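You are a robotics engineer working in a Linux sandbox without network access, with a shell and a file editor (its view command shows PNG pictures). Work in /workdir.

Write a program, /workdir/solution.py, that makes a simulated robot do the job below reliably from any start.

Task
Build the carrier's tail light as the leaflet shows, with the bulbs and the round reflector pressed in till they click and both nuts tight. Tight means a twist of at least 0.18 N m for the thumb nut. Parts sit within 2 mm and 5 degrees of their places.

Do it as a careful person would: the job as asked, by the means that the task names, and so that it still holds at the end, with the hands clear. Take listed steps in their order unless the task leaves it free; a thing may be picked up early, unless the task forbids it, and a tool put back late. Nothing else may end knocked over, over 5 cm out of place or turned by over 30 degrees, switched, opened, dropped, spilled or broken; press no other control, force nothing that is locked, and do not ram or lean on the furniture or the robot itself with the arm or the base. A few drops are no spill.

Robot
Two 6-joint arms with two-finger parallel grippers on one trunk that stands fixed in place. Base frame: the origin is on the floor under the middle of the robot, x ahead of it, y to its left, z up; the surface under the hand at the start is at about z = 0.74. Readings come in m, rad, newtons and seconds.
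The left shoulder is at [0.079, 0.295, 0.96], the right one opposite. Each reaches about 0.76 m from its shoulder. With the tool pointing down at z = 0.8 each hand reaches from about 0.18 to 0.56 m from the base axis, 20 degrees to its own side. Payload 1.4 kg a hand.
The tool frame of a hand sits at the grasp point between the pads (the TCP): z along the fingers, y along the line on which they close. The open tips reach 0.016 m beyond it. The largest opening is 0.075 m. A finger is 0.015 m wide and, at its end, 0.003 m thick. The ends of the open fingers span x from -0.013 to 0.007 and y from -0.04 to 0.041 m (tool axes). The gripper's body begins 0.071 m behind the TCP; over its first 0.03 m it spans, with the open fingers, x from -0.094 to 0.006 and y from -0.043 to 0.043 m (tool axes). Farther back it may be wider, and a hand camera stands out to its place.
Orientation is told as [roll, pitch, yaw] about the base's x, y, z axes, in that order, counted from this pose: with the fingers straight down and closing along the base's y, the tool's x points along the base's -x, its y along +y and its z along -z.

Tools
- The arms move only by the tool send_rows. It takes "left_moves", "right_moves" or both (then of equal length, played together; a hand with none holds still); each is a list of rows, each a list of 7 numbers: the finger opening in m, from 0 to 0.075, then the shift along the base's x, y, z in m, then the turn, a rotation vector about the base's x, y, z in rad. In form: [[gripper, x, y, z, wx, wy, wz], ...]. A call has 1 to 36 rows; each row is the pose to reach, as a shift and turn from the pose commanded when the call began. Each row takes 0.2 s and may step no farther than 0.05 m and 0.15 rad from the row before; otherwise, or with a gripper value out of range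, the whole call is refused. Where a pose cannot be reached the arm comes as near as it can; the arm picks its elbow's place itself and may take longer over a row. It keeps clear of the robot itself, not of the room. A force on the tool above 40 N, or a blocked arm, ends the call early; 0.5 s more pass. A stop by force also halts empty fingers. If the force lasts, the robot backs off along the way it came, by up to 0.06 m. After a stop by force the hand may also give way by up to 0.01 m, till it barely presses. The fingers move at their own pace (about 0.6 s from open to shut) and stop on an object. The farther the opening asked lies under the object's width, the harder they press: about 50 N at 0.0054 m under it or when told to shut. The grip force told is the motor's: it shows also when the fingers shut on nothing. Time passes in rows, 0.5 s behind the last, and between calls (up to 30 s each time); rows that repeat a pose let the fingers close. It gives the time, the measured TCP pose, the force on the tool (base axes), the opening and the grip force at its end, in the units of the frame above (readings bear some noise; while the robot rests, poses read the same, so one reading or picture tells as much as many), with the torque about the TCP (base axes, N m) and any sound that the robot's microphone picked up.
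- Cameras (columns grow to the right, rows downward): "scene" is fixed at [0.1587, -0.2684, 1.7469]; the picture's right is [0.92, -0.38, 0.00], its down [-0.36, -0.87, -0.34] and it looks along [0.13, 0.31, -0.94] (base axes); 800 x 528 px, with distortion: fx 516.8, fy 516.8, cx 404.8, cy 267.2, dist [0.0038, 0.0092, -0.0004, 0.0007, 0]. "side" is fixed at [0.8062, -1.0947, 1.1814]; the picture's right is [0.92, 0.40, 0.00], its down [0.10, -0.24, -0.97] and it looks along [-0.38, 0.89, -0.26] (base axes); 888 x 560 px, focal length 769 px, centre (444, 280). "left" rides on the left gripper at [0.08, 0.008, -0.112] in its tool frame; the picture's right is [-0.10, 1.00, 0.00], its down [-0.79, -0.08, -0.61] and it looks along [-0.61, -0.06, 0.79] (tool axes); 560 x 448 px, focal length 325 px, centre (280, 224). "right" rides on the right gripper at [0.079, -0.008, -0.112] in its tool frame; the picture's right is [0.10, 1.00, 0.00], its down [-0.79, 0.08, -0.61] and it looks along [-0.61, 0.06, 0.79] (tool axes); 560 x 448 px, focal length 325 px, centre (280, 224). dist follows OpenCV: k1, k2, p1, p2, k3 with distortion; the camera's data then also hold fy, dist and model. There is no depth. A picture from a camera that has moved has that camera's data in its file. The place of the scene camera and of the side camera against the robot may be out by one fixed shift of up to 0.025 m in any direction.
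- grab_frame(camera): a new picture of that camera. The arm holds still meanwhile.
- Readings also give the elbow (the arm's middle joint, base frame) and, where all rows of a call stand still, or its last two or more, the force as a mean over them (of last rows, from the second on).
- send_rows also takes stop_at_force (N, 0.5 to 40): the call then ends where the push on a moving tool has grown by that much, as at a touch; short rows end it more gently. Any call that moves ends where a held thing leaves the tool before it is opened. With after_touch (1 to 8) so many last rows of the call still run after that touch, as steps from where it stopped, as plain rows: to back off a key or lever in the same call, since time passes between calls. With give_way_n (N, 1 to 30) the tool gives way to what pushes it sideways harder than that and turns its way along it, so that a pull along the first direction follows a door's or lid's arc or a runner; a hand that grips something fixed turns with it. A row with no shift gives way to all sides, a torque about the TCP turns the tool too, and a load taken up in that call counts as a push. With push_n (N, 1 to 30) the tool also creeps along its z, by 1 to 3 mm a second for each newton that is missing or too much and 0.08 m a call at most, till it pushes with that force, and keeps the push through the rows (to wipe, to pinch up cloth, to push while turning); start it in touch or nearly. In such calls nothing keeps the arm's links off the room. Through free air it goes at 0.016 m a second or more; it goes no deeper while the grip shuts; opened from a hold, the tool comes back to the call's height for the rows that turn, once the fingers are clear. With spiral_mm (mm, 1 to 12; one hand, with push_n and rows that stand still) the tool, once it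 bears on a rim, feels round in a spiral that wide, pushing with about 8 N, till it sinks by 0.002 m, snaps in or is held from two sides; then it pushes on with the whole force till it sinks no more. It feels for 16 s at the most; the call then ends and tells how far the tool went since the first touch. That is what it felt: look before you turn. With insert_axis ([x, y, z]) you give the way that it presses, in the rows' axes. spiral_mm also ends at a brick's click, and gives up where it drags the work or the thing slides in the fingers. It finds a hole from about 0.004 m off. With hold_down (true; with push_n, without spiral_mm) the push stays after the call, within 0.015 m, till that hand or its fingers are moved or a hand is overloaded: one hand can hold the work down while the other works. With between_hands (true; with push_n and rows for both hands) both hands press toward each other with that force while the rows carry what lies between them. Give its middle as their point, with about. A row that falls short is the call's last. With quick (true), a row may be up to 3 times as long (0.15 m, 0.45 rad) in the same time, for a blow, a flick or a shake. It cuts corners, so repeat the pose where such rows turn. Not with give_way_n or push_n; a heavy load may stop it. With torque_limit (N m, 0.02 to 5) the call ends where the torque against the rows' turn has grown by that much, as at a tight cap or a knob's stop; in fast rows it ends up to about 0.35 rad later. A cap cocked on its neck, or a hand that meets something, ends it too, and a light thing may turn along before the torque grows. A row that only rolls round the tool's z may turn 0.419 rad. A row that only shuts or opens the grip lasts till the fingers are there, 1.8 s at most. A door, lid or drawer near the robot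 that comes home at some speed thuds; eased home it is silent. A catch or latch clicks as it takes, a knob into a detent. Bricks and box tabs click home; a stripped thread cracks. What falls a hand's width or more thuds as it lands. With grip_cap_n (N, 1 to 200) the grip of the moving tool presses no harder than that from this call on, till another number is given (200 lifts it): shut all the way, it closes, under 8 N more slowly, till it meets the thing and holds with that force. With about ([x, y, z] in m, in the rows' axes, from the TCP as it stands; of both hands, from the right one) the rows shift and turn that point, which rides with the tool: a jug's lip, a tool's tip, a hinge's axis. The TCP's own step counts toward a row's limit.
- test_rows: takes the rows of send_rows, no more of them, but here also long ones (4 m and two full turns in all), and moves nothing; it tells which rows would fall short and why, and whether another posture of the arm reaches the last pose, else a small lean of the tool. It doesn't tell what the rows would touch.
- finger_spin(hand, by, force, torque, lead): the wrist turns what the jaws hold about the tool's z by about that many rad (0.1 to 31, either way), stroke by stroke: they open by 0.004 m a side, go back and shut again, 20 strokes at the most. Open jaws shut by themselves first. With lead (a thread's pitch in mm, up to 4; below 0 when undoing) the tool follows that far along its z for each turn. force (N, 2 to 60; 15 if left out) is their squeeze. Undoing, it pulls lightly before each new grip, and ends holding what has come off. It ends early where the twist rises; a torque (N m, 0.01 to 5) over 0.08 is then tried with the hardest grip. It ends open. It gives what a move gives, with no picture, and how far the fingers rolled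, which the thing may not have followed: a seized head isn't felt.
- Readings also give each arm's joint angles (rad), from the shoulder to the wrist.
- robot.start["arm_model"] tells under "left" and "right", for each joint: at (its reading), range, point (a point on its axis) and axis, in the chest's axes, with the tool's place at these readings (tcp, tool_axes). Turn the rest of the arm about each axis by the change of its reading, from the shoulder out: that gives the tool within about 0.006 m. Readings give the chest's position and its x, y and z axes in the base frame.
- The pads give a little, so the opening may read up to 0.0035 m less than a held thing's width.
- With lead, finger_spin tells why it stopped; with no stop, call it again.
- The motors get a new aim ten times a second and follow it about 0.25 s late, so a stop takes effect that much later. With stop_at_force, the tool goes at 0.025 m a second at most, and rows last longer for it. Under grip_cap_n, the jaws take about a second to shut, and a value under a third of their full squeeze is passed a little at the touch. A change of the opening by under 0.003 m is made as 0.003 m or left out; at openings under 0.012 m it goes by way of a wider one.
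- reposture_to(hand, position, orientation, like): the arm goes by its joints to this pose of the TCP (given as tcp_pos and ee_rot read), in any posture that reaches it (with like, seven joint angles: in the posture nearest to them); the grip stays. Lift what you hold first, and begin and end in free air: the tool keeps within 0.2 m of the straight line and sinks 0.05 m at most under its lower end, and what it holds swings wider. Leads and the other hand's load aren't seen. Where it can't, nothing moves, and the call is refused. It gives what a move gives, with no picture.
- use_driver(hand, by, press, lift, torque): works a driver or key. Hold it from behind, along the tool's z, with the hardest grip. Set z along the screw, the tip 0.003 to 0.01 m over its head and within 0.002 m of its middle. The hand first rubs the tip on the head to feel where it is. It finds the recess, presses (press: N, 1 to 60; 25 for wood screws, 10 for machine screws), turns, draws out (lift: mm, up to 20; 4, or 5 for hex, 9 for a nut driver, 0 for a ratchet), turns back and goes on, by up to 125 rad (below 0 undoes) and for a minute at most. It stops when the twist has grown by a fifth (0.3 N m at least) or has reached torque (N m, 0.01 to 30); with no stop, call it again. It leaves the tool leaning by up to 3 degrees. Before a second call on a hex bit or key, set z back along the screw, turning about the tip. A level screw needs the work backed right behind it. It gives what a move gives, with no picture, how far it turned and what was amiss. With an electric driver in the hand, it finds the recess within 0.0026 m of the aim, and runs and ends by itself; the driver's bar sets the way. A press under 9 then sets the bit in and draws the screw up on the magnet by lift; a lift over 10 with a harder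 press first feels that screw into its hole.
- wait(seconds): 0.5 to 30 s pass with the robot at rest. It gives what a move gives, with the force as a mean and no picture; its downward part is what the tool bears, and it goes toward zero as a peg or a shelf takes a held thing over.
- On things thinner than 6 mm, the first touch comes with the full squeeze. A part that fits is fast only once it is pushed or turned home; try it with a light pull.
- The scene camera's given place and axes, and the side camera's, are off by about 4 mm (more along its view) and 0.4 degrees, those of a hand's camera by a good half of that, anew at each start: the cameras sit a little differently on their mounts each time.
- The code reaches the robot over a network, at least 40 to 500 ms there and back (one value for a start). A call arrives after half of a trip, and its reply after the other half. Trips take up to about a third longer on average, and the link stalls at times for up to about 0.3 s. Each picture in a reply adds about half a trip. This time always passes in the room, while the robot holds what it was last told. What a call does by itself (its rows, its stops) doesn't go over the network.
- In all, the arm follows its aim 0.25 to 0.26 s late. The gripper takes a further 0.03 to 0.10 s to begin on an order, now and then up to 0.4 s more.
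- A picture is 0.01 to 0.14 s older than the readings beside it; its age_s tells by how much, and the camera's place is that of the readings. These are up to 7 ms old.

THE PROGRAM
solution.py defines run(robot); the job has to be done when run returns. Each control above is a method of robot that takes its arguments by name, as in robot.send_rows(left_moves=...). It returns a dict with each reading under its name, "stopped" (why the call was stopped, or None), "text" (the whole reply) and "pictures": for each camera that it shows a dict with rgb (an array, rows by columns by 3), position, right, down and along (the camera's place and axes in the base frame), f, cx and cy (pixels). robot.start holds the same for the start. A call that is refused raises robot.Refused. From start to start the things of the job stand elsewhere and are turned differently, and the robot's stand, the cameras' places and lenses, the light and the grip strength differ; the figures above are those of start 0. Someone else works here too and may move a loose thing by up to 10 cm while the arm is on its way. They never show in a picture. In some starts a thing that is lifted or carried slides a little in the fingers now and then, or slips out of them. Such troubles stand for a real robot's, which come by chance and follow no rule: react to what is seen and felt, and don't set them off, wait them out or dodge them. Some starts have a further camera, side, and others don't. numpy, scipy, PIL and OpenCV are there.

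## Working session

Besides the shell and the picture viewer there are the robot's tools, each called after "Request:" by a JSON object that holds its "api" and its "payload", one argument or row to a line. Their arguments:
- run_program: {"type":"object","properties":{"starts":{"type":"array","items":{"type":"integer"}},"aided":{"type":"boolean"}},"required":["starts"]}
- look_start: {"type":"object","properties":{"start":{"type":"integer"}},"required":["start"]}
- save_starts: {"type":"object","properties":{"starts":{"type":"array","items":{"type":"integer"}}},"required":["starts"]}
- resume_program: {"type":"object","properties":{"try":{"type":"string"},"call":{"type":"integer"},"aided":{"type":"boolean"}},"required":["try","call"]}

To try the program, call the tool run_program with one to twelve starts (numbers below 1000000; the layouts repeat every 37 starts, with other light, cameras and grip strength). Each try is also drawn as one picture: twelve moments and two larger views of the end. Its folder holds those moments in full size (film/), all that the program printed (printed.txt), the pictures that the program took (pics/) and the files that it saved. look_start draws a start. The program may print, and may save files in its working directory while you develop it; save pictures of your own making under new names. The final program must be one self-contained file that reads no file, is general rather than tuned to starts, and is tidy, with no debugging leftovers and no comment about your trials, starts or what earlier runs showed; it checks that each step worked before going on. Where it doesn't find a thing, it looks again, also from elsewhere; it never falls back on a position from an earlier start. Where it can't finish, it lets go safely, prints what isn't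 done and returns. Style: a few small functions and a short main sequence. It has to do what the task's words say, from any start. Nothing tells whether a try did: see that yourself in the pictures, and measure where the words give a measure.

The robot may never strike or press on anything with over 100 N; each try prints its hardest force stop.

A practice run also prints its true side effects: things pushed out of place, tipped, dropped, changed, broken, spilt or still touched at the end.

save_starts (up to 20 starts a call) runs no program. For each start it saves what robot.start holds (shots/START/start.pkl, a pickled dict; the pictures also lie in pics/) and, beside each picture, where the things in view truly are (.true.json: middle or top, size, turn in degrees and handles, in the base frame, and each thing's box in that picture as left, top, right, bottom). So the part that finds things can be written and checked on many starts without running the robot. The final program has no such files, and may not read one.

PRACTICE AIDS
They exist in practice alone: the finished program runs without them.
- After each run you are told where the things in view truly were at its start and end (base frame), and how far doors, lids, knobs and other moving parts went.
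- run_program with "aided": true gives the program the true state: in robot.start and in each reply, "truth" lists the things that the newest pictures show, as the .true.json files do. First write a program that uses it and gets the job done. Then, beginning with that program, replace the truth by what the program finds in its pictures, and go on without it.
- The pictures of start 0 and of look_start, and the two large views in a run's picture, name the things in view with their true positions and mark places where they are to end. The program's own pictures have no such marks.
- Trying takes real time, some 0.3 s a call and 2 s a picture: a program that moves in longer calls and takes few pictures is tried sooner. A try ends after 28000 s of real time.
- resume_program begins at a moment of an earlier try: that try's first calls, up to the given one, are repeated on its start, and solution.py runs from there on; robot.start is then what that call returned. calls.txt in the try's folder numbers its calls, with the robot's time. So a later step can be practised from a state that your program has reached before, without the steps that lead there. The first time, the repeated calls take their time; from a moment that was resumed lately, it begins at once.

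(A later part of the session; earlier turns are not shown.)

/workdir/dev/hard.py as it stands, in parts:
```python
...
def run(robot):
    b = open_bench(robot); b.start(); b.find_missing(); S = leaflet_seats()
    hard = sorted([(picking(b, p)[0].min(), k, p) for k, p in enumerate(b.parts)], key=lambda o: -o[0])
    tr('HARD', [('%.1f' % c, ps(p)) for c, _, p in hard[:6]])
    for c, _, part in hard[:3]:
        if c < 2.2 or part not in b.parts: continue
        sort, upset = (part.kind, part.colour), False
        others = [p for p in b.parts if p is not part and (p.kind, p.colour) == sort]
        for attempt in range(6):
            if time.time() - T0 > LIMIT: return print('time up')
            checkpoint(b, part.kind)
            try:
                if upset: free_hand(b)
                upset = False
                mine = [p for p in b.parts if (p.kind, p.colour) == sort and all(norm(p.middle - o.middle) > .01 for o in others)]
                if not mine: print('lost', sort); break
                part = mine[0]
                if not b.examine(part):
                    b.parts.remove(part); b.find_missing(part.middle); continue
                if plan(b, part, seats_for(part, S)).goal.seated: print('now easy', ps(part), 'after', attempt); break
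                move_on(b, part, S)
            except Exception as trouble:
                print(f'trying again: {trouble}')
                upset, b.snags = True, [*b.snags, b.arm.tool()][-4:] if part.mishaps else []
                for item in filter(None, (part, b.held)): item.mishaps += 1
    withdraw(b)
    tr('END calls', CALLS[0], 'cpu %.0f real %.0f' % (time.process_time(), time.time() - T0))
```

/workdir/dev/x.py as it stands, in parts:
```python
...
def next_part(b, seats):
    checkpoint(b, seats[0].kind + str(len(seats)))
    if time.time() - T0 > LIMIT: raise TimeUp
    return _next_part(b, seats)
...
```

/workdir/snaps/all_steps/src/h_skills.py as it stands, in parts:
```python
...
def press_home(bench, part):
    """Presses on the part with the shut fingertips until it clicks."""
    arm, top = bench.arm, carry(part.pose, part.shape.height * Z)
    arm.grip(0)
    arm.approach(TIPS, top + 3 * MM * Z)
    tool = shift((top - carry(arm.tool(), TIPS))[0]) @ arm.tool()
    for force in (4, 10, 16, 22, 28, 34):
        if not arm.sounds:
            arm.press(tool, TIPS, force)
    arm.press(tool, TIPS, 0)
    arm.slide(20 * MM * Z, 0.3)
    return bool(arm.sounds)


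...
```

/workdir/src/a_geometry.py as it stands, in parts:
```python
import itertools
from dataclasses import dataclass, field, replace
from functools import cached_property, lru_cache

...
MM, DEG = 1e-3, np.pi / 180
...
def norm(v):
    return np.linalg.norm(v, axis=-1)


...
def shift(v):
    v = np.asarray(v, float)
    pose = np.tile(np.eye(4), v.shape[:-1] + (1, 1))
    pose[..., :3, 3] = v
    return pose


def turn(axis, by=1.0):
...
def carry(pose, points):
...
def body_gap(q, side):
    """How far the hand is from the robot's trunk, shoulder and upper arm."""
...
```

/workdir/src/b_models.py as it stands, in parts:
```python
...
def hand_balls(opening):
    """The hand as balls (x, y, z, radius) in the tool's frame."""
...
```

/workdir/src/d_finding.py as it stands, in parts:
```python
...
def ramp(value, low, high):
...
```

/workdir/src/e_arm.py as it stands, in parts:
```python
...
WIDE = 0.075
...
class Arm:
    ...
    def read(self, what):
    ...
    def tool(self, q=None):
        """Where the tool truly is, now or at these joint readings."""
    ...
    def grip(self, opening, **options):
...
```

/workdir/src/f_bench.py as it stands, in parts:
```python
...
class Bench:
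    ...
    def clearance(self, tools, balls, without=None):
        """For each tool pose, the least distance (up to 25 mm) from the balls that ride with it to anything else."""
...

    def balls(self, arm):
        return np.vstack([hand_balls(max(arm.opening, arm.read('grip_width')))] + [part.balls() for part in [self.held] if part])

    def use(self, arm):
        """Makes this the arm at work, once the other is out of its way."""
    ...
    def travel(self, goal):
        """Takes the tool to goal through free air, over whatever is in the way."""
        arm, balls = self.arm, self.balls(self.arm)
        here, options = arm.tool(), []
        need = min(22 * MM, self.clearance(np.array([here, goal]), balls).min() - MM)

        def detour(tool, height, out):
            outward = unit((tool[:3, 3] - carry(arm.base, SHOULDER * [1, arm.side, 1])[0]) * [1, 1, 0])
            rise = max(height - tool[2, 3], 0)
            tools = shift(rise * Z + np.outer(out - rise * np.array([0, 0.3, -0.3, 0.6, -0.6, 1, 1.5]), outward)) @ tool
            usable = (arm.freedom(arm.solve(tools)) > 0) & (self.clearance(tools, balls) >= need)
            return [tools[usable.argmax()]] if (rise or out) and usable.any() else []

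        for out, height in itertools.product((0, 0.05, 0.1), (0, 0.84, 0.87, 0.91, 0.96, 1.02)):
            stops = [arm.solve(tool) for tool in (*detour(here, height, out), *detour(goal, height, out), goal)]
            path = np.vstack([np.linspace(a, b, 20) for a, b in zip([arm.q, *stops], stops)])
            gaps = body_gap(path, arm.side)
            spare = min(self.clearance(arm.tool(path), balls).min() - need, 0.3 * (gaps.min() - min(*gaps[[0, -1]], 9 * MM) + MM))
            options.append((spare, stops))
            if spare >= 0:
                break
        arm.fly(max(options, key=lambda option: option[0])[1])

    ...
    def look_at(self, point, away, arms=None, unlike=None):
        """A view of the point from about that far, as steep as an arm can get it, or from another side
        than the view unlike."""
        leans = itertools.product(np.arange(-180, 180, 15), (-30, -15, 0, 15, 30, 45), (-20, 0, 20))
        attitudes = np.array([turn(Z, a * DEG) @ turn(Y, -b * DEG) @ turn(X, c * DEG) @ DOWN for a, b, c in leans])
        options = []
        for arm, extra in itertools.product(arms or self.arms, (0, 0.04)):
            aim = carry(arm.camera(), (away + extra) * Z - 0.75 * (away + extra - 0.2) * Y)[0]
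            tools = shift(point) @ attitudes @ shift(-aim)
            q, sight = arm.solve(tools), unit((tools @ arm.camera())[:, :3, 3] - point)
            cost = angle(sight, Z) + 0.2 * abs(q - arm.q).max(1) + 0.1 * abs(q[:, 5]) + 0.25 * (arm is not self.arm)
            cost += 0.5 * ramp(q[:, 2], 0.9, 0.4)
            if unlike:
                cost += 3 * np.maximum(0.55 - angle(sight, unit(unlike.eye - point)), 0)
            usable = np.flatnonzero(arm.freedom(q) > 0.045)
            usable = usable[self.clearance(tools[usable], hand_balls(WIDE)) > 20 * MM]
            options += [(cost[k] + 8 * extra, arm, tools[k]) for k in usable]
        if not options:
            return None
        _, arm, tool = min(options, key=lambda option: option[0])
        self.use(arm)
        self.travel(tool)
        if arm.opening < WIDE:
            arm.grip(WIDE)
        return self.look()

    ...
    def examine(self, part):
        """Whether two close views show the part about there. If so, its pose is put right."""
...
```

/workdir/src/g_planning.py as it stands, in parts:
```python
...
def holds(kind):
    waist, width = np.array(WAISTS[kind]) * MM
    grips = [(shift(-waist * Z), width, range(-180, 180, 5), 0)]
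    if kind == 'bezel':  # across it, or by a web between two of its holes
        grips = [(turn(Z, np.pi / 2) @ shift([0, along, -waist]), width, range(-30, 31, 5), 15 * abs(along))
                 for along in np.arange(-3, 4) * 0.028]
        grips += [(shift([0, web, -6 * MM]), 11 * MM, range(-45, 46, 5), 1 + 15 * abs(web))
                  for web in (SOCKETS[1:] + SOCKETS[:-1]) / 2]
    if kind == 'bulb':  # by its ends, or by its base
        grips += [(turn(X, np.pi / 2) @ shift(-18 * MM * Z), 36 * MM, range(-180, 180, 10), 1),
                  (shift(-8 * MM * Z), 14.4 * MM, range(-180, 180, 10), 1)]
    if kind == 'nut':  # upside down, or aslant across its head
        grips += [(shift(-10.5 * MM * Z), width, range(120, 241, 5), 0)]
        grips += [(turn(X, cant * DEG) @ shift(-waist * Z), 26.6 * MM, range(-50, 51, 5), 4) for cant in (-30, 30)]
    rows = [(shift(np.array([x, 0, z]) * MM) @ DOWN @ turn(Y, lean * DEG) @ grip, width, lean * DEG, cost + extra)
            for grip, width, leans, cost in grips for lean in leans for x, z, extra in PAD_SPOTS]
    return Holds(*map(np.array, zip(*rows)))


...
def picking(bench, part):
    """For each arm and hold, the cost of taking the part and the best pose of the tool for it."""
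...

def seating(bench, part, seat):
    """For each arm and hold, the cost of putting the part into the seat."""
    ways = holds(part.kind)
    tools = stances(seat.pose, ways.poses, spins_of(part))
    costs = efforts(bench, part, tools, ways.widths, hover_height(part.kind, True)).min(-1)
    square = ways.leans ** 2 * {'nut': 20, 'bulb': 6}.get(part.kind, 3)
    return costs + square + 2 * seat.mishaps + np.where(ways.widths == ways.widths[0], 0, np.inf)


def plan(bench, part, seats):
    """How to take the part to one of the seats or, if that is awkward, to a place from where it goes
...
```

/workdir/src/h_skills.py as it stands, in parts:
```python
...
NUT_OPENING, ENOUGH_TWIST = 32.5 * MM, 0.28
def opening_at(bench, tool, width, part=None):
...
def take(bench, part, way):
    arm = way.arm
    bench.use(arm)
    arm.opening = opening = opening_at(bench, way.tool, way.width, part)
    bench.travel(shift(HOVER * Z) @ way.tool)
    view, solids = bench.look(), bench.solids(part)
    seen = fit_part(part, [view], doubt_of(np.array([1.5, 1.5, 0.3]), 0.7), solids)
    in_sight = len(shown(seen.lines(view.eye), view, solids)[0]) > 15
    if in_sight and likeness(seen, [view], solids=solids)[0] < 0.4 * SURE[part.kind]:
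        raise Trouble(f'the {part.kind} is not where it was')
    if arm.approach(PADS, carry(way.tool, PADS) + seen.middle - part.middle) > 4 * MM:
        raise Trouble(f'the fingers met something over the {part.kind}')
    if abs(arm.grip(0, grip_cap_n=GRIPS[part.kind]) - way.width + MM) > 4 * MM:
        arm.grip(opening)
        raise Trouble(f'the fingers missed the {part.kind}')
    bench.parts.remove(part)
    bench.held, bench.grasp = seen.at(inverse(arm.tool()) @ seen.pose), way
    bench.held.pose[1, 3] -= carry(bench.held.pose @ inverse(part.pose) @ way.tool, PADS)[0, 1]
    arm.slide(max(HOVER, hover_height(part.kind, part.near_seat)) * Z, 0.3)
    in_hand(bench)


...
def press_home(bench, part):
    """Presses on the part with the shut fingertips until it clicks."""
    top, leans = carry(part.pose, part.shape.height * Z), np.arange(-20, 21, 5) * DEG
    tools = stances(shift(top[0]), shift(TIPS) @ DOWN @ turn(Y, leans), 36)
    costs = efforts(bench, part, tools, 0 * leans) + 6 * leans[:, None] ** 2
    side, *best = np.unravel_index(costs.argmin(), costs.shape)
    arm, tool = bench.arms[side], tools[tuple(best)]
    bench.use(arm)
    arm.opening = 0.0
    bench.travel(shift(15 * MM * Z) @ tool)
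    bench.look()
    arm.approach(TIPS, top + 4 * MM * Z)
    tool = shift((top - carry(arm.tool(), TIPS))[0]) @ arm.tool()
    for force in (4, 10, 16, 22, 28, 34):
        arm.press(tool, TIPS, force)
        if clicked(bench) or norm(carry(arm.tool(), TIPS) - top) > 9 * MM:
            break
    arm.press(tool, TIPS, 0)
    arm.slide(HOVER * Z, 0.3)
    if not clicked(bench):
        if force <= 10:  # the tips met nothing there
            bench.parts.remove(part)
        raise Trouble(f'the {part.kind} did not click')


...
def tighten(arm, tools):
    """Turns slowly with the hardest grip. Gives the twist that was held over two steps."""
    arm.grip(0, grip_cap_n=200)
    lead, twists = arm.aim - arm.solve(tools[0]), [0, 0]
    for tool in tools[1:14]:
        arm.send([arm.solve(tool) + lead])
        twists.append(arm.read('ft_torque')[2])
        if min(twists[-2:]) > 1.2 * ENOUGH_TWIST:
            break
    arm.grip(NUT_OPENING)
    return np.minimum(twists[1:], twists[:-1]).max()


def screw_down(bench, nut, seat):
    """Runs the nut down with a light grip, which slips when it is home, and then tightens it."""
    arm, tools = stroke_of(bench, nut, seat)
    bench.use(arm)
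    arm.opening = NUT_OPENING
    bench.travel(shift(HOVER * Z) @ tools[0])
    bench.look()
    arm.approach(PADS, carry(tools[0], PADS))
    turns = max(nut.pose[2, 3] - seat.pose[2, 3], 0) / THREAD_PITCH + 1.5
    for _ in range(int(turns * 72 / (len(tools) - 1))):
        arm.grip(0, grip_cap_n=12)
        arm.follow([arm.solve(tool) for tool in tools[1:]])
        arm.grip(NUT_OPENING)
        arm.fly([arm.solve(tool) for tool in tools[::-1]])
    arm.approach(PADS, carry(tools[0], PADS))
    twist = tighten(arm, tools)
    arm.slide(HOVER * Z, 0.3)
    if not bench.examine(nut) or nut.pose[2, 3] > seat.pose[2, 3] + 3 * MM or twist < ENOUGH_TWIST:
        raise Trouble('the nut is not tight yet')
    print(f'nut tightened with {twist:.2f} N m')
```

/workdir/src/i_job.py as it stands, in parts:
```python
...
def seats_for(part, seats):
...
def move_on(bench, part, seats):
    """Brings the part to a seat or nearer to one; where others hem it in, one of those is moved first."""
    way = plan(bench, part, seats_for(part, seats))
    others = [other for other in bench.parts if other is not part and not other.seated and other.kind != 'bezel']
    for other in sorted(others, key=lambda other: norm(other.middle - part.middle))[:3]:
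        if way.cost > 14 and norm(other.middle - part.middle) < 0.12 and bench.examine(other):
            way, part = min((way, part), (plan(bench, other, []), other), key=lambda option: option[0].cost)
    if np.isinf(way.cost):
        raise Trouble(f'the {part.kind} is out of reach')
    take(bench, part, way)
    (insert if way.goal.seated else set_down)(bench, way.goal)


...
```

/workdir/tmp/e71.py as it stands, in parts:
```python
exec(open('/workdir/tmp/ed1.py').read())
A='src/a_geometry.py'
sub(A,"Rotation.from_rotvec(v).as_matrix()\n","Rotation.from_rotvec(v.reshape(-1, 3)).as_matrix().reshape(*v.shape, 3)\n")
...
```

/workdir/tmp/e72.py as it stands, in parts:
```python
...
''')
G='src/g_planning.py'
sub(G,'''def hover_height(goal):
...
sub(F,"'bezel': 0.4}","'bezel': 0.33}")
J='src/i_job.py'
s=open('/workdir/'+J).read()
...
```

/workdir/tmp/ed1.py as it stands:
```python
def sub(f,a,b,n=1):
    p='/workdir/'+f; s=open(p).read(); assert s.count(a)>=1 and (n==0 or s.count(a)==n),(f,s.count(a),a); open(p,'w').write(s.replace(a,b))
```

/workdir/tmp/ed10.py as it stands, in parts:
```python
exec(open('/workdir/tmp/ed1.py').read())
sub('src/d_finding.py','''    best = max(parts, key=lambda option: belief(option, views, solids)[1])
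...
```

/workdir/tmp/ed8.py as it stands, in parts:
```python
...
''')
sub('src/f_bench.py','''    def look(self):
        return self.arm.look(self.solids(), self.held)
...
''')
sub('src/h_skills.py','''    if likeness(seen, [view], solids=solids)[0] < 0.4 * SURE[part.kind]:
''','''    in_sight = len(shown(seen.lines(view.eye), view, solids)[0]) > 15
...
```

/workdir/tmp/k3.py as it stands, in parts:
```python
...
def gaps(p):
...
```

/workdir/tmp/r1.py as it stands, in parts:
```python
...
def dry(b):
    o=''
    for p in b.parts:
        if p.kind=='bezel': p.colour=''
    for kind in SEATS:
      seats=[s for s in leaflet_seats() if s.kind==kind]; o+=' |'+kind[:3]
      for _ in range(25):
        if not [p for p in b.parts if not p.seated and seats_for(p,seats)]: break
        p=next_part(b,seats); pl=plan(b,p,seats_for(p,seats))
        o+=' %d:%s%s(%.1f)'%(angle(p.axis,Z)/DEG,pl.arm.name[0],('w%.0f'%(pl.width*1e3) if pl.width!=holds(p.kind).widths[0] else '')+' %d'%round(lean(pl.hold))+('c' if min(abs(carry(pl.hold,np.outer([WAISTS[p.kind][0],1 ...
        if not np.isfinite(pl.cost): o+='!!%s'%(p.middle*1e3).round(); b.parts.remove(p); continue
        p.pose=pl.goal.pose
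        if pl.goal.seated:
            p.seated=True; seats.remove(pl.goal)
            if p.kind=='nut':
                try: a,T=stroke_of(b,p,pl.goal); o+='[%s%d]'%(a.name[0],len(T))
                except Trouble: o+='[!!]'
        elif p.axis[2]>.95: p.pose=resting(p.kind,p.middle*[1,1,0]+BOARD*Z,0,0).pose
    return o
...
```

View /workdir/tmp/show.png

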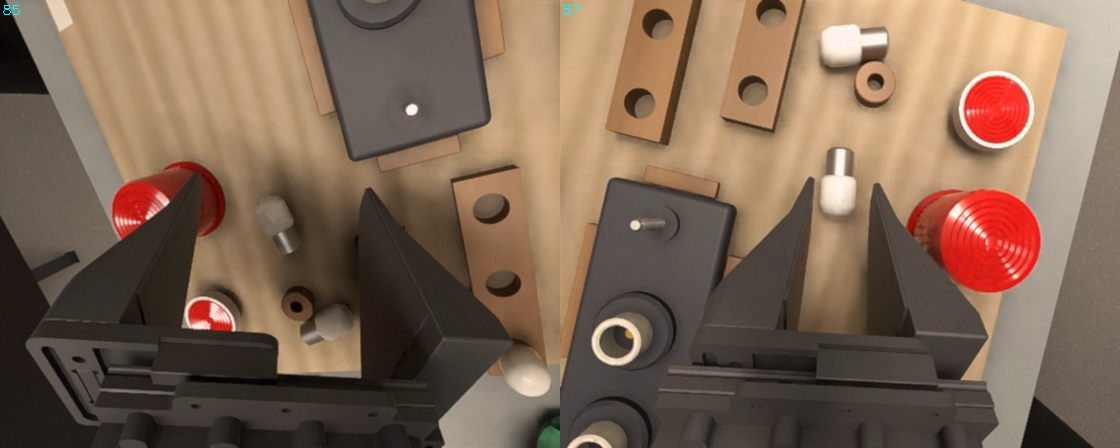

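```bash
cd /workdir && ./py - <<'EOF'
exec(open('/workdir/tmp/ed1.py').read())
sub('src/f_bench.py','''    def balls(self, arm):
        return np.vstack([hand_balls(max(arm.opening, arm.read('grip_width')))] + [part.balls() for part in [self.held] if part])

''','')
sub('src/f_bench.py','''        arm, balls = self.arm, self.balls(self.arm)
        here, options = arm.tool(), []
        need = min(22 * MM, self.clearance(np.array([here, goal]), balls).min() - MM)
''','''        arm, here, options = self.arm, self.arm.tool(), []
        balls = np.vstack([hand_balls(arm.read('grip_width'))] + [part.balls() for part in [self.held] if part])
        ends = np.minimum(self.clearance(np.array([here, goal]), balls) - MM, 22 * MM)
''')
sub('src/f_bench.py','''(self.clearance(tools, balls) >= need)
''','''(self.clearance(tools, balls) >= ends.min())
''')
sub('src/f_bench.py','''            gaps = body_gap(path, arm.side)
            spare = min(self.clearance(arm.tool(path), balls).min() - need, 0.3 * (gaps.min() - min(*gaps[[0, -1]], 9 * MM) + MM))
''','''            tools, gaps = arm.tool(path), body_gap(path, arm.side)
            points = carry(tools, balls[::9, :3])
            away = norm(points[:, None] - points[[0, -1]]).max(2)
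            need = (ends + (22 * MM - ends) * ramp(away, 0.03, 0.1)).min(1)
            spare = min((self.clearance(tools, balls) - need).min(), 0.3 * (gaps.min() - min(*gaps[[0, -1]], 9 * MM) + MM))
''')
sub('src/f_bench.py','''        for arm, extra in itertools.product(arms or self.arms, (0, 0.04)):
''','''        for arm, extra in itertools.product(arms or self.arms, (0, 0.04, 0.1)):
''')
sub('src/f_bench.py','''self.clearance(tools[usable], hand_balls(WIDE)) > 20 * MM]''','''self.clearance(tools[usable], np.vstack([hand_balls(WIDE), finger_balls])) > 20 * MM]''')
sub('src/f_bench.py','''np.vstack([hand_balls(WIDE), finger_balls])''','''balls''')
sub('src/f_bench.py','''        options = []
        for arm, extra''','''        balls, options = np.vstack([hand_balls(WIDE), hand_balls(0)[:18]]), []
        for arm, extra''')
sub('src/h_skills.py','''    arm.opening = opening = opening_at(bench, way.tool, way.width, part)
''','''    arm.grip(opening := opening_at(bench, way.tool, way.width, part))
''')
sub('src/h_skills.py','''    arm.opening = 0.0
''','''    arm.grip(0)
''')
sub('src/h_skills.py','''    arm.opening = NUT_OPENING
''','''    arm.grip(NUT_OPENING)
''')
sub('src/g_planning.py','''    if kind == 'bulb':  # by its ends, or by its base
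        grips += [(turn(X, np.pi / 2) @ shift(-18 * MM * Z), 36 * MM, range(-180, 180, 10), 1),
                  (shift(-8 * MM * Z), 14.4 * MM, range(-180, 180, 10), 1)]
''','''    if kind == 'bulb':  # by its ends
        grips += [(turn(X, cant * DEG) @ shift(-18 * MM * Z), 36 * MM, range(0, 180, 10), 1) for cant in (-90, 90)]
''')
EOF
grep -n "\.balls(" src/*.py dev/*.py; grep -h "n2 \[0.0 0.0 0.0\]" runs/032_start17/trace.txt | head -12 | cut -c1-150
(timeout 560 ./py tmp/r1.py 033_start9 033_start26 033_start30 & timeout 560 ./py tmp/r1.py 033_start6 033_start33; wait)
```

```text
src/f_bench.py:64:        balls = np.vstack([hand_balls(arm.read('grip_width'))] + [part.balls() for part in [self.held] if part])
 #76 130s send_r l n2 [0.0 0.0 0.0] {'grip_cap_n': 45} tcp[224.4 208.3 776.4] F[-0.9  1.5 -0.3] T0.00 w36.5/42 
 #93 148s send_r l n2 [0.0 0.0 0.0]  tcp[370.9 31.7 798.1] F[-0.3 -0.1  0.3] T-0.03 w50.6/0 
 #96 154s send_r l n2 [0.0 0.0 0.0]  tcp[358.1 28.9 848.6] F[ 0.2 -0.2  0.5] T-0.03 w74.9/0 
 #115 178s send_r l n2 [0.0 0.0 0.0] {'grip_cap_n': 45} tcp[385.8 194.7 773.5] F[0.  0.2 1. ] T-0.01 w35.5/44 
 #137 203s send_r l n2 [0.0 0.0 0.0]  tcp[370.1 -23.8 794.4] F[ 0.6 -1.9  0.3] T-0.05 w50.6/0 
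 #140 207s send_r l n2 [0.0 0.0 0.0]  tcp[385.8 -15.7 845.4] F[-0.7  3.  -0.1] T-0.03 w74.6/0 
 #165 241s send_r l n2 [0.0 0.0 0.0] {'grip_cap_n': 45} tcp[494.8 243.0 772.3] F[-1.2  0.   0.4] T0.00 w35.8/43 
 #183 260s send_r l n2 [0.0 0.0 0.0]  tcp[371.6 -80.4 794.1] F[0.2 0.1 1. ] T0.00 w50.9/0 
 #187 268s send_r l n2 [0.0 0.0 0.0]  tcp[372.7 -60.2 842.1] F[-0.9  2.   0.6] T0.03 w74.9/0 
 #209 303s send_r l n2 [0.0 0.0 0.0] {'grip_cap_n': 45} tcp[639.7 203.7 763.1] F[10.3 -2.5  0.6] T0.07 w35.8/45 
 #234 330s send_r l n2 [0.0 0.0 0.0]  tcp[370.4 -135.8 792.9] F[-1.8  1.7 -0.2] T-0.01 w50.9/0 
 #243 350s send_r l n2 [0.0 0.0 0.0]  tcp[302.8 272.1 820.0] F[-1.7  0.9  0.7] T0.05 w74.9/0 
033_start6 67s 178MB  |cup 0:l 5(0.2) 0:l 5(0.4) 0:l 15(0.7) 0:l -30(1.1) 0:l -50(2.8)>0 0:r -20(0.5) |bul 0:r 5(2.2) 88:l 60(4.5)>10 0:l 0(1.2) 88:l 45(4.2)>0 0:l 5(1.7) 87:r -70(7.4)>10 0:l 15(3.1) 89:rw36 -90(13.4)>90 89:r -55(6.0)>0 0:r 15(3.6) |len 0:r 10(0.6) 0:r -25(1.0) 0:l 10(0.5) 0:l 5(0.3) 0:l -25(0.9) |bez 0:lw11 -45(10.0)>0 0:l 0(4.0) |nut 0:r -45(2.4)>0 0:l 0(0.3)[l17] 0:rw27 -50c(14.6)>8 0:r 0(0.5)[r8] |ref 23:r 15(0.9)
033_start9 86s 191MB  |cup 0:l 0(0.1) 0:l 0(0.2) 0:l 10(0.6) 0:l -30(1.2) 23:l -40(1.7) |bul 0:r 0(1.1) 85:r -60(3.9)>5 0:r 0(1.1) 89:r -95(5.9)>90 89:r -55(3.5)>0 0:l 0(1.1) 88:r 50c(7.4)>5 0:r 0(1.1) 88:r 60c(14.6)>90 89:r -55(3.6)>0 0:r 0(1.2) |len 0:r -5(0.1) 0:r 0(0.2) 0:l 5(0.3) 0:r 0(0.1) 0:l 0(0.2) |bez 0:r 20(1.7) |nut 0:r -45(2.3)>0 0:l 0(0.2)[l23] 62:r -95(4.4)>90 89:r -50(2.4)>0 0:r 0(0.3)[r27] |ref 0:r 0(0.6)
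033_start26 63s 191MB  |cup 0:l 5(0.2) 0:l 5(0.3) 0:l -30(1.1) 0:l -30(1.2) 22:l -30(1.0) |bul 0:r 10(2.5) 78:r -55(3.3)>0 0:l 0(1.1) 86:r 40(5.2)>0 0:l 5(1.8) 89:rw36 -100(8.4)>90 89:l -55(3.9)>0 0:l 0(1.5) 88:r 45(8.5)>5 0:l 10(2.7) |len 0:l 15(0.7) 0:l 0(0.2) 0:l 0(0.3) 0:l 10(0.6) 16:l -30(1.3) |bez 0:lw11 -45(8.7)>0 0:l 0(2.8) |nut 0:r -35(2.2)>0 0:l 0(0.3)[l27] 0:r -45(2.7)>0 0:r 0(0.6)[r7] |ref 0:r 20(1.2)Traceback (most recent call last):
  File "/workdir/tmp/r1.py", line 39, in <module>
    b=fake_bench(int(s) if s.isdigit() else s); t=time.time(); o=dry(b)
  File "/workdir/tmp/r1.py", line 6, in fake_bench
    ck=min(glob.glob(rundir(s)+'/ck/*.pkl'),key=lambda f:int(os.path.basename(f)[:-4])); d=pickle.load(open(ck,'rb'))[1]
ValueError: min() iterable argument is empty
Traceback (most recent call last):
  File "/workdir/tmp/r1.py", line 39, in <module>
    b=fake_bench(int(s) if s.isdigit() else s); t=time.time(); o=dry(b)
  File "/workdir/tmp/r1.py", line 6, in fake_bench
    ck=min(glob.glob(rundir(s)+'/ck/*.pkl'),key=lambda f:int(os.path.basename(f)[:-4])); d=pickle.load(open(ck,'rb'))[1]
ValueError: min() iterable argument is empty
```

```bash
cd /workdir && ./py - <<'EOF'
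exec(open('/workdir/tmp/ed1.py').read())
sub('src/a_geometry.py','import itertools\n','import itertools\nfrom copy import copy\n')
sub('src/g_planning.py','''def seating(bench''','''def in_the_way(bench, part):
    """A loose part that makes this one much harder to take, or None."""
    others = [other for other in bench.parts if other is not part and not other.seated and other.kind != 'bezel']
    rest, hemmed_in = copy(bench), picking(bench, part)[0].min()
    for other in sorted(others, key=lambda other: norm(other.middle - part.middle))[:3 * (hemmed_in > 4)]:
        rest.parts = [kept for kept in rest.parts if kept is not other]
        if picking(rest, part)[0].min() < hemmed_in - 3:
            return other


def seating(bench''')
sub('src/i_job.py','''    way = plan(bench, part, seats_for(part, seats))
    others = [other for other in bench.parts if other is not part and not other.seated and other.kind != 'bezel']
    for other in sorted(others, key=lambda other: norm(other.middle - part.middle))[:3]:
        if way.cost > 14 and norm(other.middle - part.middle) < 0.12 and bench.examine(other):
            way, part = min((way, part), (plan(bench, other, []), other), key=lambda option: option[0].cost)
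''','''    way, other = plan(bench, part, seats_for(part, seats)), in_the_way(bench, part)
    if other and bench.examine(other):
        way, part = min((way, part), (plan(bench, other, seats_for(other, seats)), other), key=lambda option: option[0].cost)
''')
sub('dev/hard.py','if c < 2.2','if c < 1.6')
sub('dev/hard.py',"hard[:3]","hard[:4]")
sub('tmp/r1.py',"p=next_part(b,seats); pl=plan(b,p,seats_for(p,seats))","p=next_part(b,seats); pl=plan(b,p,seats_for(p,seats)); ot=in_the_way(b,p)\n        if ot: o+=' {%s %.1f}'%(ot.kind,pl.cost); pl,p=min((pl,p),(plan(b,ot,seats_for(ot,seats)),ot),key=lambda x:x[0].cost)")
EOF
(timeout 560 ./py tmp/r1.py 033_start9 & timeout 560 ./py tmp/r1.py 033_start26; wait); ./py build.py dev/log.py dev/x.py dev/hard.py
```

```text
033_start26 72s 188MB  |cup 0:l 5(0.2) 0:l 5(0.3) 0:l -30(1.1) 0:l -30(1.2) 22:l -30(1.0) |bul 0:r 10(2.5) 78:r -55(3.3)>0 0:l 0(1.1) 86:r 40(5.2)>0 0:l 5(1.8) 89:rw36 -100(8.4)>90 89:l -55(3.9)>0 0:l 0(1.5) 88:r 45(8.5)>5 0:l 10(2.7) |len 0:l 15(0.7) 0:l 0(0.2) 0:l 0(0.3) 0:l 10(0.6) 16:l -30(1.3) |bez 0:lw11 -45(8.7)>0 0:l 0(2.8) |nut 0:r -35(2.2)>0 0:l 0(0.3)[l27] 0:r -45(2.7)>0 0:r 0(0.6)[r7] |ref 0:r 20(1.2)
033_start9 107s 195MB  |cup 0:l 0(0.1) 0:l 0(0.2) 0:l 10(0.6) 0:l -30(1.2) 23:l -40(1.7) |bul 0:r 0(1.1) 85:r -60(3.9)>5 0:r 0(1.1) 89:r -95(5.9)>90 89:r -55(3.5)>0 0:l 0(1.1) 88:r 50c(7.4)>5 0:r 0(1.1) {lens 14.6} 0:l -55(1.6)>0 {lens 15.1} 0:r 20(1.6)>0 88:rw36 -90(7.3)>90 89:l -50(3.8)>0 0:r 0(1.2) |len 0:r -5(0.1) 0:r 0(0.2) 0:l 5(0.3) 0:r 0(0.1) 0:l 0(0.2) |bez 0:r 20(1.7) |nut 0:r -45(2.3)>0 0:l 0(0.2)[l23] 62:r -95(4.4)>90 89:r -50(2.4)>0 0:r 0(0.3)[r27] |ref 0:r 0(0.6)
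```

Request:
{"api": "run_program", "payload": {
  "starts": [6,9,26,33,30],
  "aided": true
}}

```text
start 6: the program ran to its end; ended at 561 s after 232 calls; force stops 0; side effects: none; picture: runs/034_start6/film.png
truly, at the start (base frame, m): reflector cup middle [0.582, 0.264, 0.76], turned 112.0 degrees; orange lens middle [0.396, 0.199, 0.773], turned 164.0 degrees; reflector cup middle [0.729, 0.334, 0.751], turned 12.0 degrees; red lens middle [0.354, 0.06, 0.773], turned -69.0 degrees; reflector cup middle [0.483, 0.242, 0.76], turned 171.0 degrees; red lens middle [0.355, -0.259, 0.773], turned -25.0 degrees; reflector cup middle [0.395, 0.129, 0.76], turned -83.0 degrees; white lens middle [0.388, -0.114, 0.773], turned -97.0 degrees; reflector cup middle [0.505, 0.305, 0.76], turned 3.0 degrees; red lens middle [0.364, 0.292, 0.773], turned -180.0 degrees; lens bezel middle [0.62, 0.02, 0.763], turned -90.0 degrees; push-fit bulb middle [0.692, -0.288, 0.749], turned -110.0 degrees; push-fit bulb middle [0.55, -0.248, 0.767], turned -90.0 degrees; push-fit bulb middle [0.634, -0.261, 0.758], turned 37.0 degrees; push-fit bulb middle [0.342, -0.017, 0.758], turned -91.0 degrees; push-fit bulb middle [0.414, -0.026, 0.758], turned 2.0 degrees
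truly, at the end (base frame, m): reflector cup middle [0.582, 0.264, 0.76], turned 112.0 degrees; orange lens middle [0.396, 0.199, 0.773], turned 164.0 degrees; reflector cup middle [0.729, 0.334, 0.751], turned 12.0 degrees; red lens middle [0.354, 0.06, 0.773], turned -69.0 degrees; reflector cup middle [0.483, 0.242, 0.76], turned 171.0 degrees; red lens middle [0.355, -0.259, 0.773], turned -25.0 degrees; reflector cup middle [0.395, 0.129, 0.76], turned -83.0 degrees; white lens middle [0.388, -0.114, 0.773], turned -97.0 degrees; reflector cup middle [0.505, 0.305, 0.76], turned 3.0 degrees; red lens middle [0.364, 0.292, 0.773], turned -180.0 degrees; lens bezel middle [0.62, 0.02, 0.763], turned -90.0 degrees; push-fit bulb middle [0.444, 0.091, 0.767], turned -136.0 degrees; push-fit bulb middle [0.55, -0.248, 0.767], turned -90.0 degrees; push-fit bulb middle [0.635, -0.261, 0.759], turned -10.0 degrees; push-fit bulb middle [0.344, -0.018, 0.759], turned -34.0 degrees; push-fit bulb middle [0.415, -0.024, 0.759], turned 55.0 degrees
trying again: the fingers missed the nut
trying again: the nut is out of reach
trying again: the nut is out of reach
trying again: the nut is out of reach
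trying again: the nut is out of reach
trying again: the nut is out of reach
now easy bulb[-78.5 71.8 750.3] ax(-0.6 -2.0) after 2
trying again: the bezel is out of reach
trying again: the bezel is out of reach
trying again: the bezel is out of reach
trying again: the bezel is out of reach
trying again: the bezel is out of reach
trying again: the bezel is out of reach

start 9: the program ran to its end; ended at 396 s after 280 calls; force stops 2, the hardest at 66 N; side effects: none; picture: runs/034_start9/film.png
truly, at the start (base frame, m): reflector cup middle [0.625, 0.222, 0.751], turned -44.0 degrees; orange lens middle [0.279, 0.102, 0.773], turned -90.0 degrees; reflector cup middle [0.458, 0.24, 0.76], turned -100.0 degrees; red lens middle [0.276, -0.062, 0.773], turned -138.0 degrees; reflector cup middle [0.389, 0.264, 0.755], turned 72.0 degrees; red lens middle [0.279, -0.262, 0.773], turned -90.0 degrees; reflector cup middle [0.441, 0.154, 0.76], turned -90.0 degrees; white lens middle [0.258, 0.025, 0.773], turned 165.0 degrees; reflector cup middle [0.367, 0.176, 0.76], turned 139.0 degrees; red lens middle [0.275, 0.237, 0.773], turned 96.0 degrees; lens bezel middle [0.52, -0.08, 0.763], turned -90.0 degrees; push-fit bulb middle [0.494, -0.381, 0.758], turned -99.0 degrees; push-fit bulb middle [0.577, -0.318, 0.749], turned -124.0 degrees; push-fit bulb middle [0.45, -0.39, 0.767], turned -90.0 degrees; push-fit bulb middle [0.203, -0.247, 0.749], turned -170.0 degrees; push-fit bulb middle [0.348, -0.362, 0.758], turned -123.0 degrees
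truly, at the end (base frame, m): reflector cup middle [0.625, 0.222, 0.751], turned -44.0 degrees; orange lens middle [0.279, 0.102, 0.773], turned -90.0 degrees; reflector cup middle [0.458, 0.24, 0.76], turned -100.0 degrees; red lens middle [0.276, -0.062, 0.773], turned -138.0 degrees; reflector cup middle [0.389, 0.264, 0.755], turned 71.0 degrees; red lens middle [0.318, -0.274, 0.773], turned -99.0 degrees; reflector cup middle [0.441, 0.154, 0.76], turned -90.0 degrees; white lens middle [0.258, 0.025, 0.773], turned 165.0 degrees; reflector cup middle [0.367, 0.176, 0.76], turned 139.0 degrees; red lens middle [0.275, 0.237, 0.773], turned 96.0 degrees; lens bezel middle [0.52, -0.08, 0.763], turned -90.0 degrees; push-fit bulb middle [0.495, -0.383, 0.759], turned -65.0 degrees; push-fit bulb middle [0.334, 0.001, 0.767], turned -145.0 degrees; push-fit bulb middle [0.45, -0.39, 0.767], turned -88.0 degrees; push-fit bulb middle [0.218, -0.238, 0.753], turned 11.0 degrees; push-fit bulb middle [0.35, -0.365, 0.759], turned -70.0 degrees
trying again: stopped in row 1 (right hand): the force on the tool passed its limit at 66 N (the readings are from after the stop); the commanded pose is now the measured one
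trying again: the bulb met something on its way down
now easy bulb[-213.2 -162.2 740.4] ax(0.4 -0.2) after 2
now easy bulb[-88.4 81.1 750.1] ax(-1.3 -0.0) after 2

start 26: the program ran to its end; ended at 509 s after 219 calls; force stops 0; side effects: none; picture: runs/034_start26/film.png
truly, at the start (base frame, m): reflector cup middle [0.648, 0.368, 0.76], turned 44.0 degrees; orange lens middle [0.379, 0.252, 0.773], turned -90.0 degrees; reflector cup middle [0.648, 0.304, 0.76], turned 11.0 degrees; red lens middle [0.357, 0.109, 0.773], turned -35.0 degrees; reflector cup middle [0.331, 0.412, 0.755], turned 132.0 degrees; red lens middle [0.379, -0.112, 0.773], turned -90.0 degrees; reflector cup middle [0.541, 0.304, 0.76], turned -90.0 degrees; white lens middle [0.379, -0.028, 0.773], turned -90.0 degrees; reflector cup middle [0.384, 0.185, 0.76], turned -99.0 degrees; red lens middle [0.496, 0.414, 0.77], turned -32.0 degrees; lens bezel middle [0.62, 0.07, 0.763], turned -90.0 degrees; push-fit bulb middle [0.707, -0.179, 0.749], turned 1.0 degrees; push-fit bulb middle [0.55, -0.198, 0.767], turned -90.0 degrees; push-fit bulb middle [0.672, -0.203, 0.749], turned -95.0 degrees; push-fit bulb middle [0.462, -0.223, 0.758], turned 93.0 degrees; push-fit bulb middle [0.309, -0.172, 0.749], turned -145.0 degrees
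truly, at the end (base frame, m): reflector cup middle [0.648, 0.368, 0.76], turned 44.0 degrees; orange lens middle [0.379, 0.252, 0.773], turned -90.0 degrees; reflector cup middle [0.648, 0.304, 0.76], turned 11.0 degrees; red lens middle [0.357, 0.109, 0.773], turned -35.0 degrees; reflector cup middle [0.331, 0.412, 0.755], turned 132.0 degrees; red lens middle [0.379, -0.112, 0.773], turned -90.0 degrees; reflector cup middle [0.541, 0.304, 0.76], turned -90.0 degrees; white lens middle [0.379, -0.028, 0.773], turned -90.0 degrees; reflector cup middle [0.384, 0.185, 0.76], turned -99.0 degrees; red lens middle [0.496, 0.414, 0.77], turned -32.0 degrees; lens bezel middle [0.62, 0.07, 0.763], turned -90.0 degrees; push-fit bulb middle [0.707, -0.179, 0.749], turned 1.0 degrees; push-fit bulb middle [0.55, -0.198, 0.767], turned -90.0 degrees; push-fit bulb middle [0.43, 0.142, 0.767], turned -164.0 degrees; push-fit bulb middle [0.462, -0.223, 0.758], turned 93.0 degrees; push-fit bulb middle [0.309, -0.172, 0.749], turned -145.0 degrees
trying again: the bulb is out of reach
trying again: the bulb is out of reach
trying again: the bulb is out of reach
trying again: the bulb is out of reach
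trying again: the bulb is out of reach
trying again: the bulb is out of reach
now easy bulb[-92.7 71.5 748.7] ax(0.2 -0.4) after 2
trying again: the bezel is out of reach
trying again: the bezel is out of reach
trying again: the bezel is out of reach
trying again: the bezel is out of reach
trying again: the bezel is out of reach
trying again: the bezel is out of reach

start 33: the program ran to its end; ended at 272 s after 65 calls; force stops 0; side effects: none; picture: runs/034_start33/film.png
truly, at the start (base frame, m): reflector cup middle [0.659, 0.197, 0.751], turned -169.0 degrees; orange lens middle [0.298, 0.186, 0.773], turned 118.0 degrees; reflector cup middle [0.563, 0.204, 0.76], turned -90.0 degrees; red lens middle [0.329, 0.068, 0.773], turned -90.0 degrees; reflector cup middle [0.408, 0.21, 0.76], turned -141.0 degrees; red lens middle [0.297, -0.167, 0.773], turned -162.0 degrees; reflector cup middle [0.491, 0.204, 0.76], turned -90.0 degrees; white lens middle [0.303, -0.048, 0.773], turned -108.0 degrees; reflector cup middle [0.323, 0.311, 0.756], turned 129.0 degrees; red lens middle [0.452, 0.296, 0.773], turned 178.0 degrees; lens bezel middle [0.57, -0.03, 0.763], turned -90.0 degrees; push-fit bulb middle [0.608, -0.339, 0.758], turned 148.0 degrees; push-fit bulb middle [0.5, -0.298, 0.767], turned -90.0 degrees; push-fit bulb middle [0.5, -0.34, 0.767], turned -90.0 degrees; push-fit bulb middle [0.284, -0.267, 0.758], turned 5.0 degrees; push-fit bulb middle [0.329, -0.316, 0.759], turned -29.0 degrees
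truly, at the end (base frame, m): reflector cup middle [0.659, 0.197, 0.751], turned -169.0 degrees; orange lens middle [0.298, 0.186, 0.773], turned 118.0 degrees; reflector cup middle [0.563, 0.204, 0.76], turned -90.0 degrees; red lens middle [0.329, 0.068, 0.773], turned -90.0 degrees; reflector cup middle [0.408, 0.21, 0.76], turned -141.0 degrees; red lens middle [0.297, -0.167, 0.773], turned -162.0 degrees; reflector cup middle [0.491, 0.204, 0.76], turned -90.0 degrees; white lens middle [0.303, -0.048, 0.773], turned -108.0 degrees; reflector cup middle [0.323, 0.311, 0.756], turned 129.0 degrees; red lens middle [0.452, 0.296, 0.773], turned 178.0 degrees; lens bezel middle [0.57, -0.03, 0.763], turned -90.0 degrees; push-fit bulb middle [0.608, -0.339, 0.758], turned 148.0 degrees; push-fit bulb middle [0.5, -0.298, 0.767], turned -90.0 degrees; push-fit bulb middle [0.5, -0.34, 0.767], turned -90.0 degrees; push-fit bulb middle [0.284, -0.267, 0.758], turned 5.0 degrees; push-fit bulb middle [0.329, -0.316, 0.759], turned -29.0 degrees
trying again: the nut is out of reach
trying again: the nut is out of reach
trying again: the nut is out of reach
trying again: the nut is out of reach
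trying again: the nut is out of reach
trying again: the nut is out of reach

start 30: the program ran to its end; ended at 162 s after 90 calls; force stops 0; side effects: none; picture: runs/034_start30/film.png
truly, at the start (base frame, m): reflector cup middle [0.724, 0.253, 0.751], turned -118.0 degrees; orange lens middle [0.329, 0.152, 0.773], turned -90.0 degrees; reflector cup middle [0.525, 0.213, 0.76], turned -158.0 degrees; red lens middle [0.33, -0.038, 0.773], turned 128.0 degrees; reflector cup middle [0.491, 0.272, 0.76], turned -90.0 degrees; red lens middle [0.324, -0.383, 0.769], turned -153.0 degrees; reflector cup middle [0.449, 0.219, 0.76], turned 100.0 degrees; white lens middle [0.316, -0.142, 0.773], turned 7.0 degrees; reflector cup middle [0.419, 0.272, 0.76], turned -90.0 degrees; red lens middle [0.344, 0.259, 0.773], turned 57.0 degrees; lens bezel middle [0.57, -0.03, 0.763], turned -90.0 degrees; push-fit bulb middle [0.5, -0.256, 0.767], turned -90.0 degrees; push-fit bulb middle [0.5, -0.298, 0.767], turned -90.0 degrees; push-fit bulb middle [0.631, -0.27, 0.749], turned 12.0 degrees; push-fit bulb middle [0.462, -0.249, 0.758], turned -34.0 degrees; push-fit bulb middle [0.369, -0.237, 0.758], turned -154.0 degrees
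truly, at the end (base frame, m): reflector cup middle [0.386, -0.112, 0.76], turned -159.0 degrees; orange lens middle [0.329, 0.152, 0.773], turned -90.0 degrees; reflector cup middle [0.525, 0.213, 0.76], turned -158.0 degrees; red lens middle [0.33, -0.038, 0.773], turned 128.0 degrees; reflector cup middle [0.491, 0.272, 0.76], turned -90.0 degrees; red lens middle [0.324, -0.383, 0.769], turned -153.0 degrees; reflector cup middle [0.449, 0.219, 0.76], turned 100.0 degrees; white lens middle [0.316, -0.142, 0.773], turned 7.0 degrees; reflector cup middle [0.419, 0.272, 0.76], turned -90.0 degrees; red lens middle [0.344, 0.259, 0.773], turned 57.0 degrees; lens bezel middle [0.57, -0.03, 0.763], turned -90.0 degrees; push-fit bulb middle [0.5, -0.256, 0.767], turned -90.0 degrees; push-fit bulb middle [0.5, -0.298, 0.767], turned -90.0 degrees; push-fit bulb middle [0.631, -0.27, 0.749], turned 12.0 degrees; push-fit bulb middle [0.463, -0.247, 0.759], turned 49.0 degrees; push-fit bulb middle [0.369, -0.239, 0.759], turned -67.0 degrees
now easy cup[-86.6 -82.5 749.4] ax(-0.4 0.4) after 1
```

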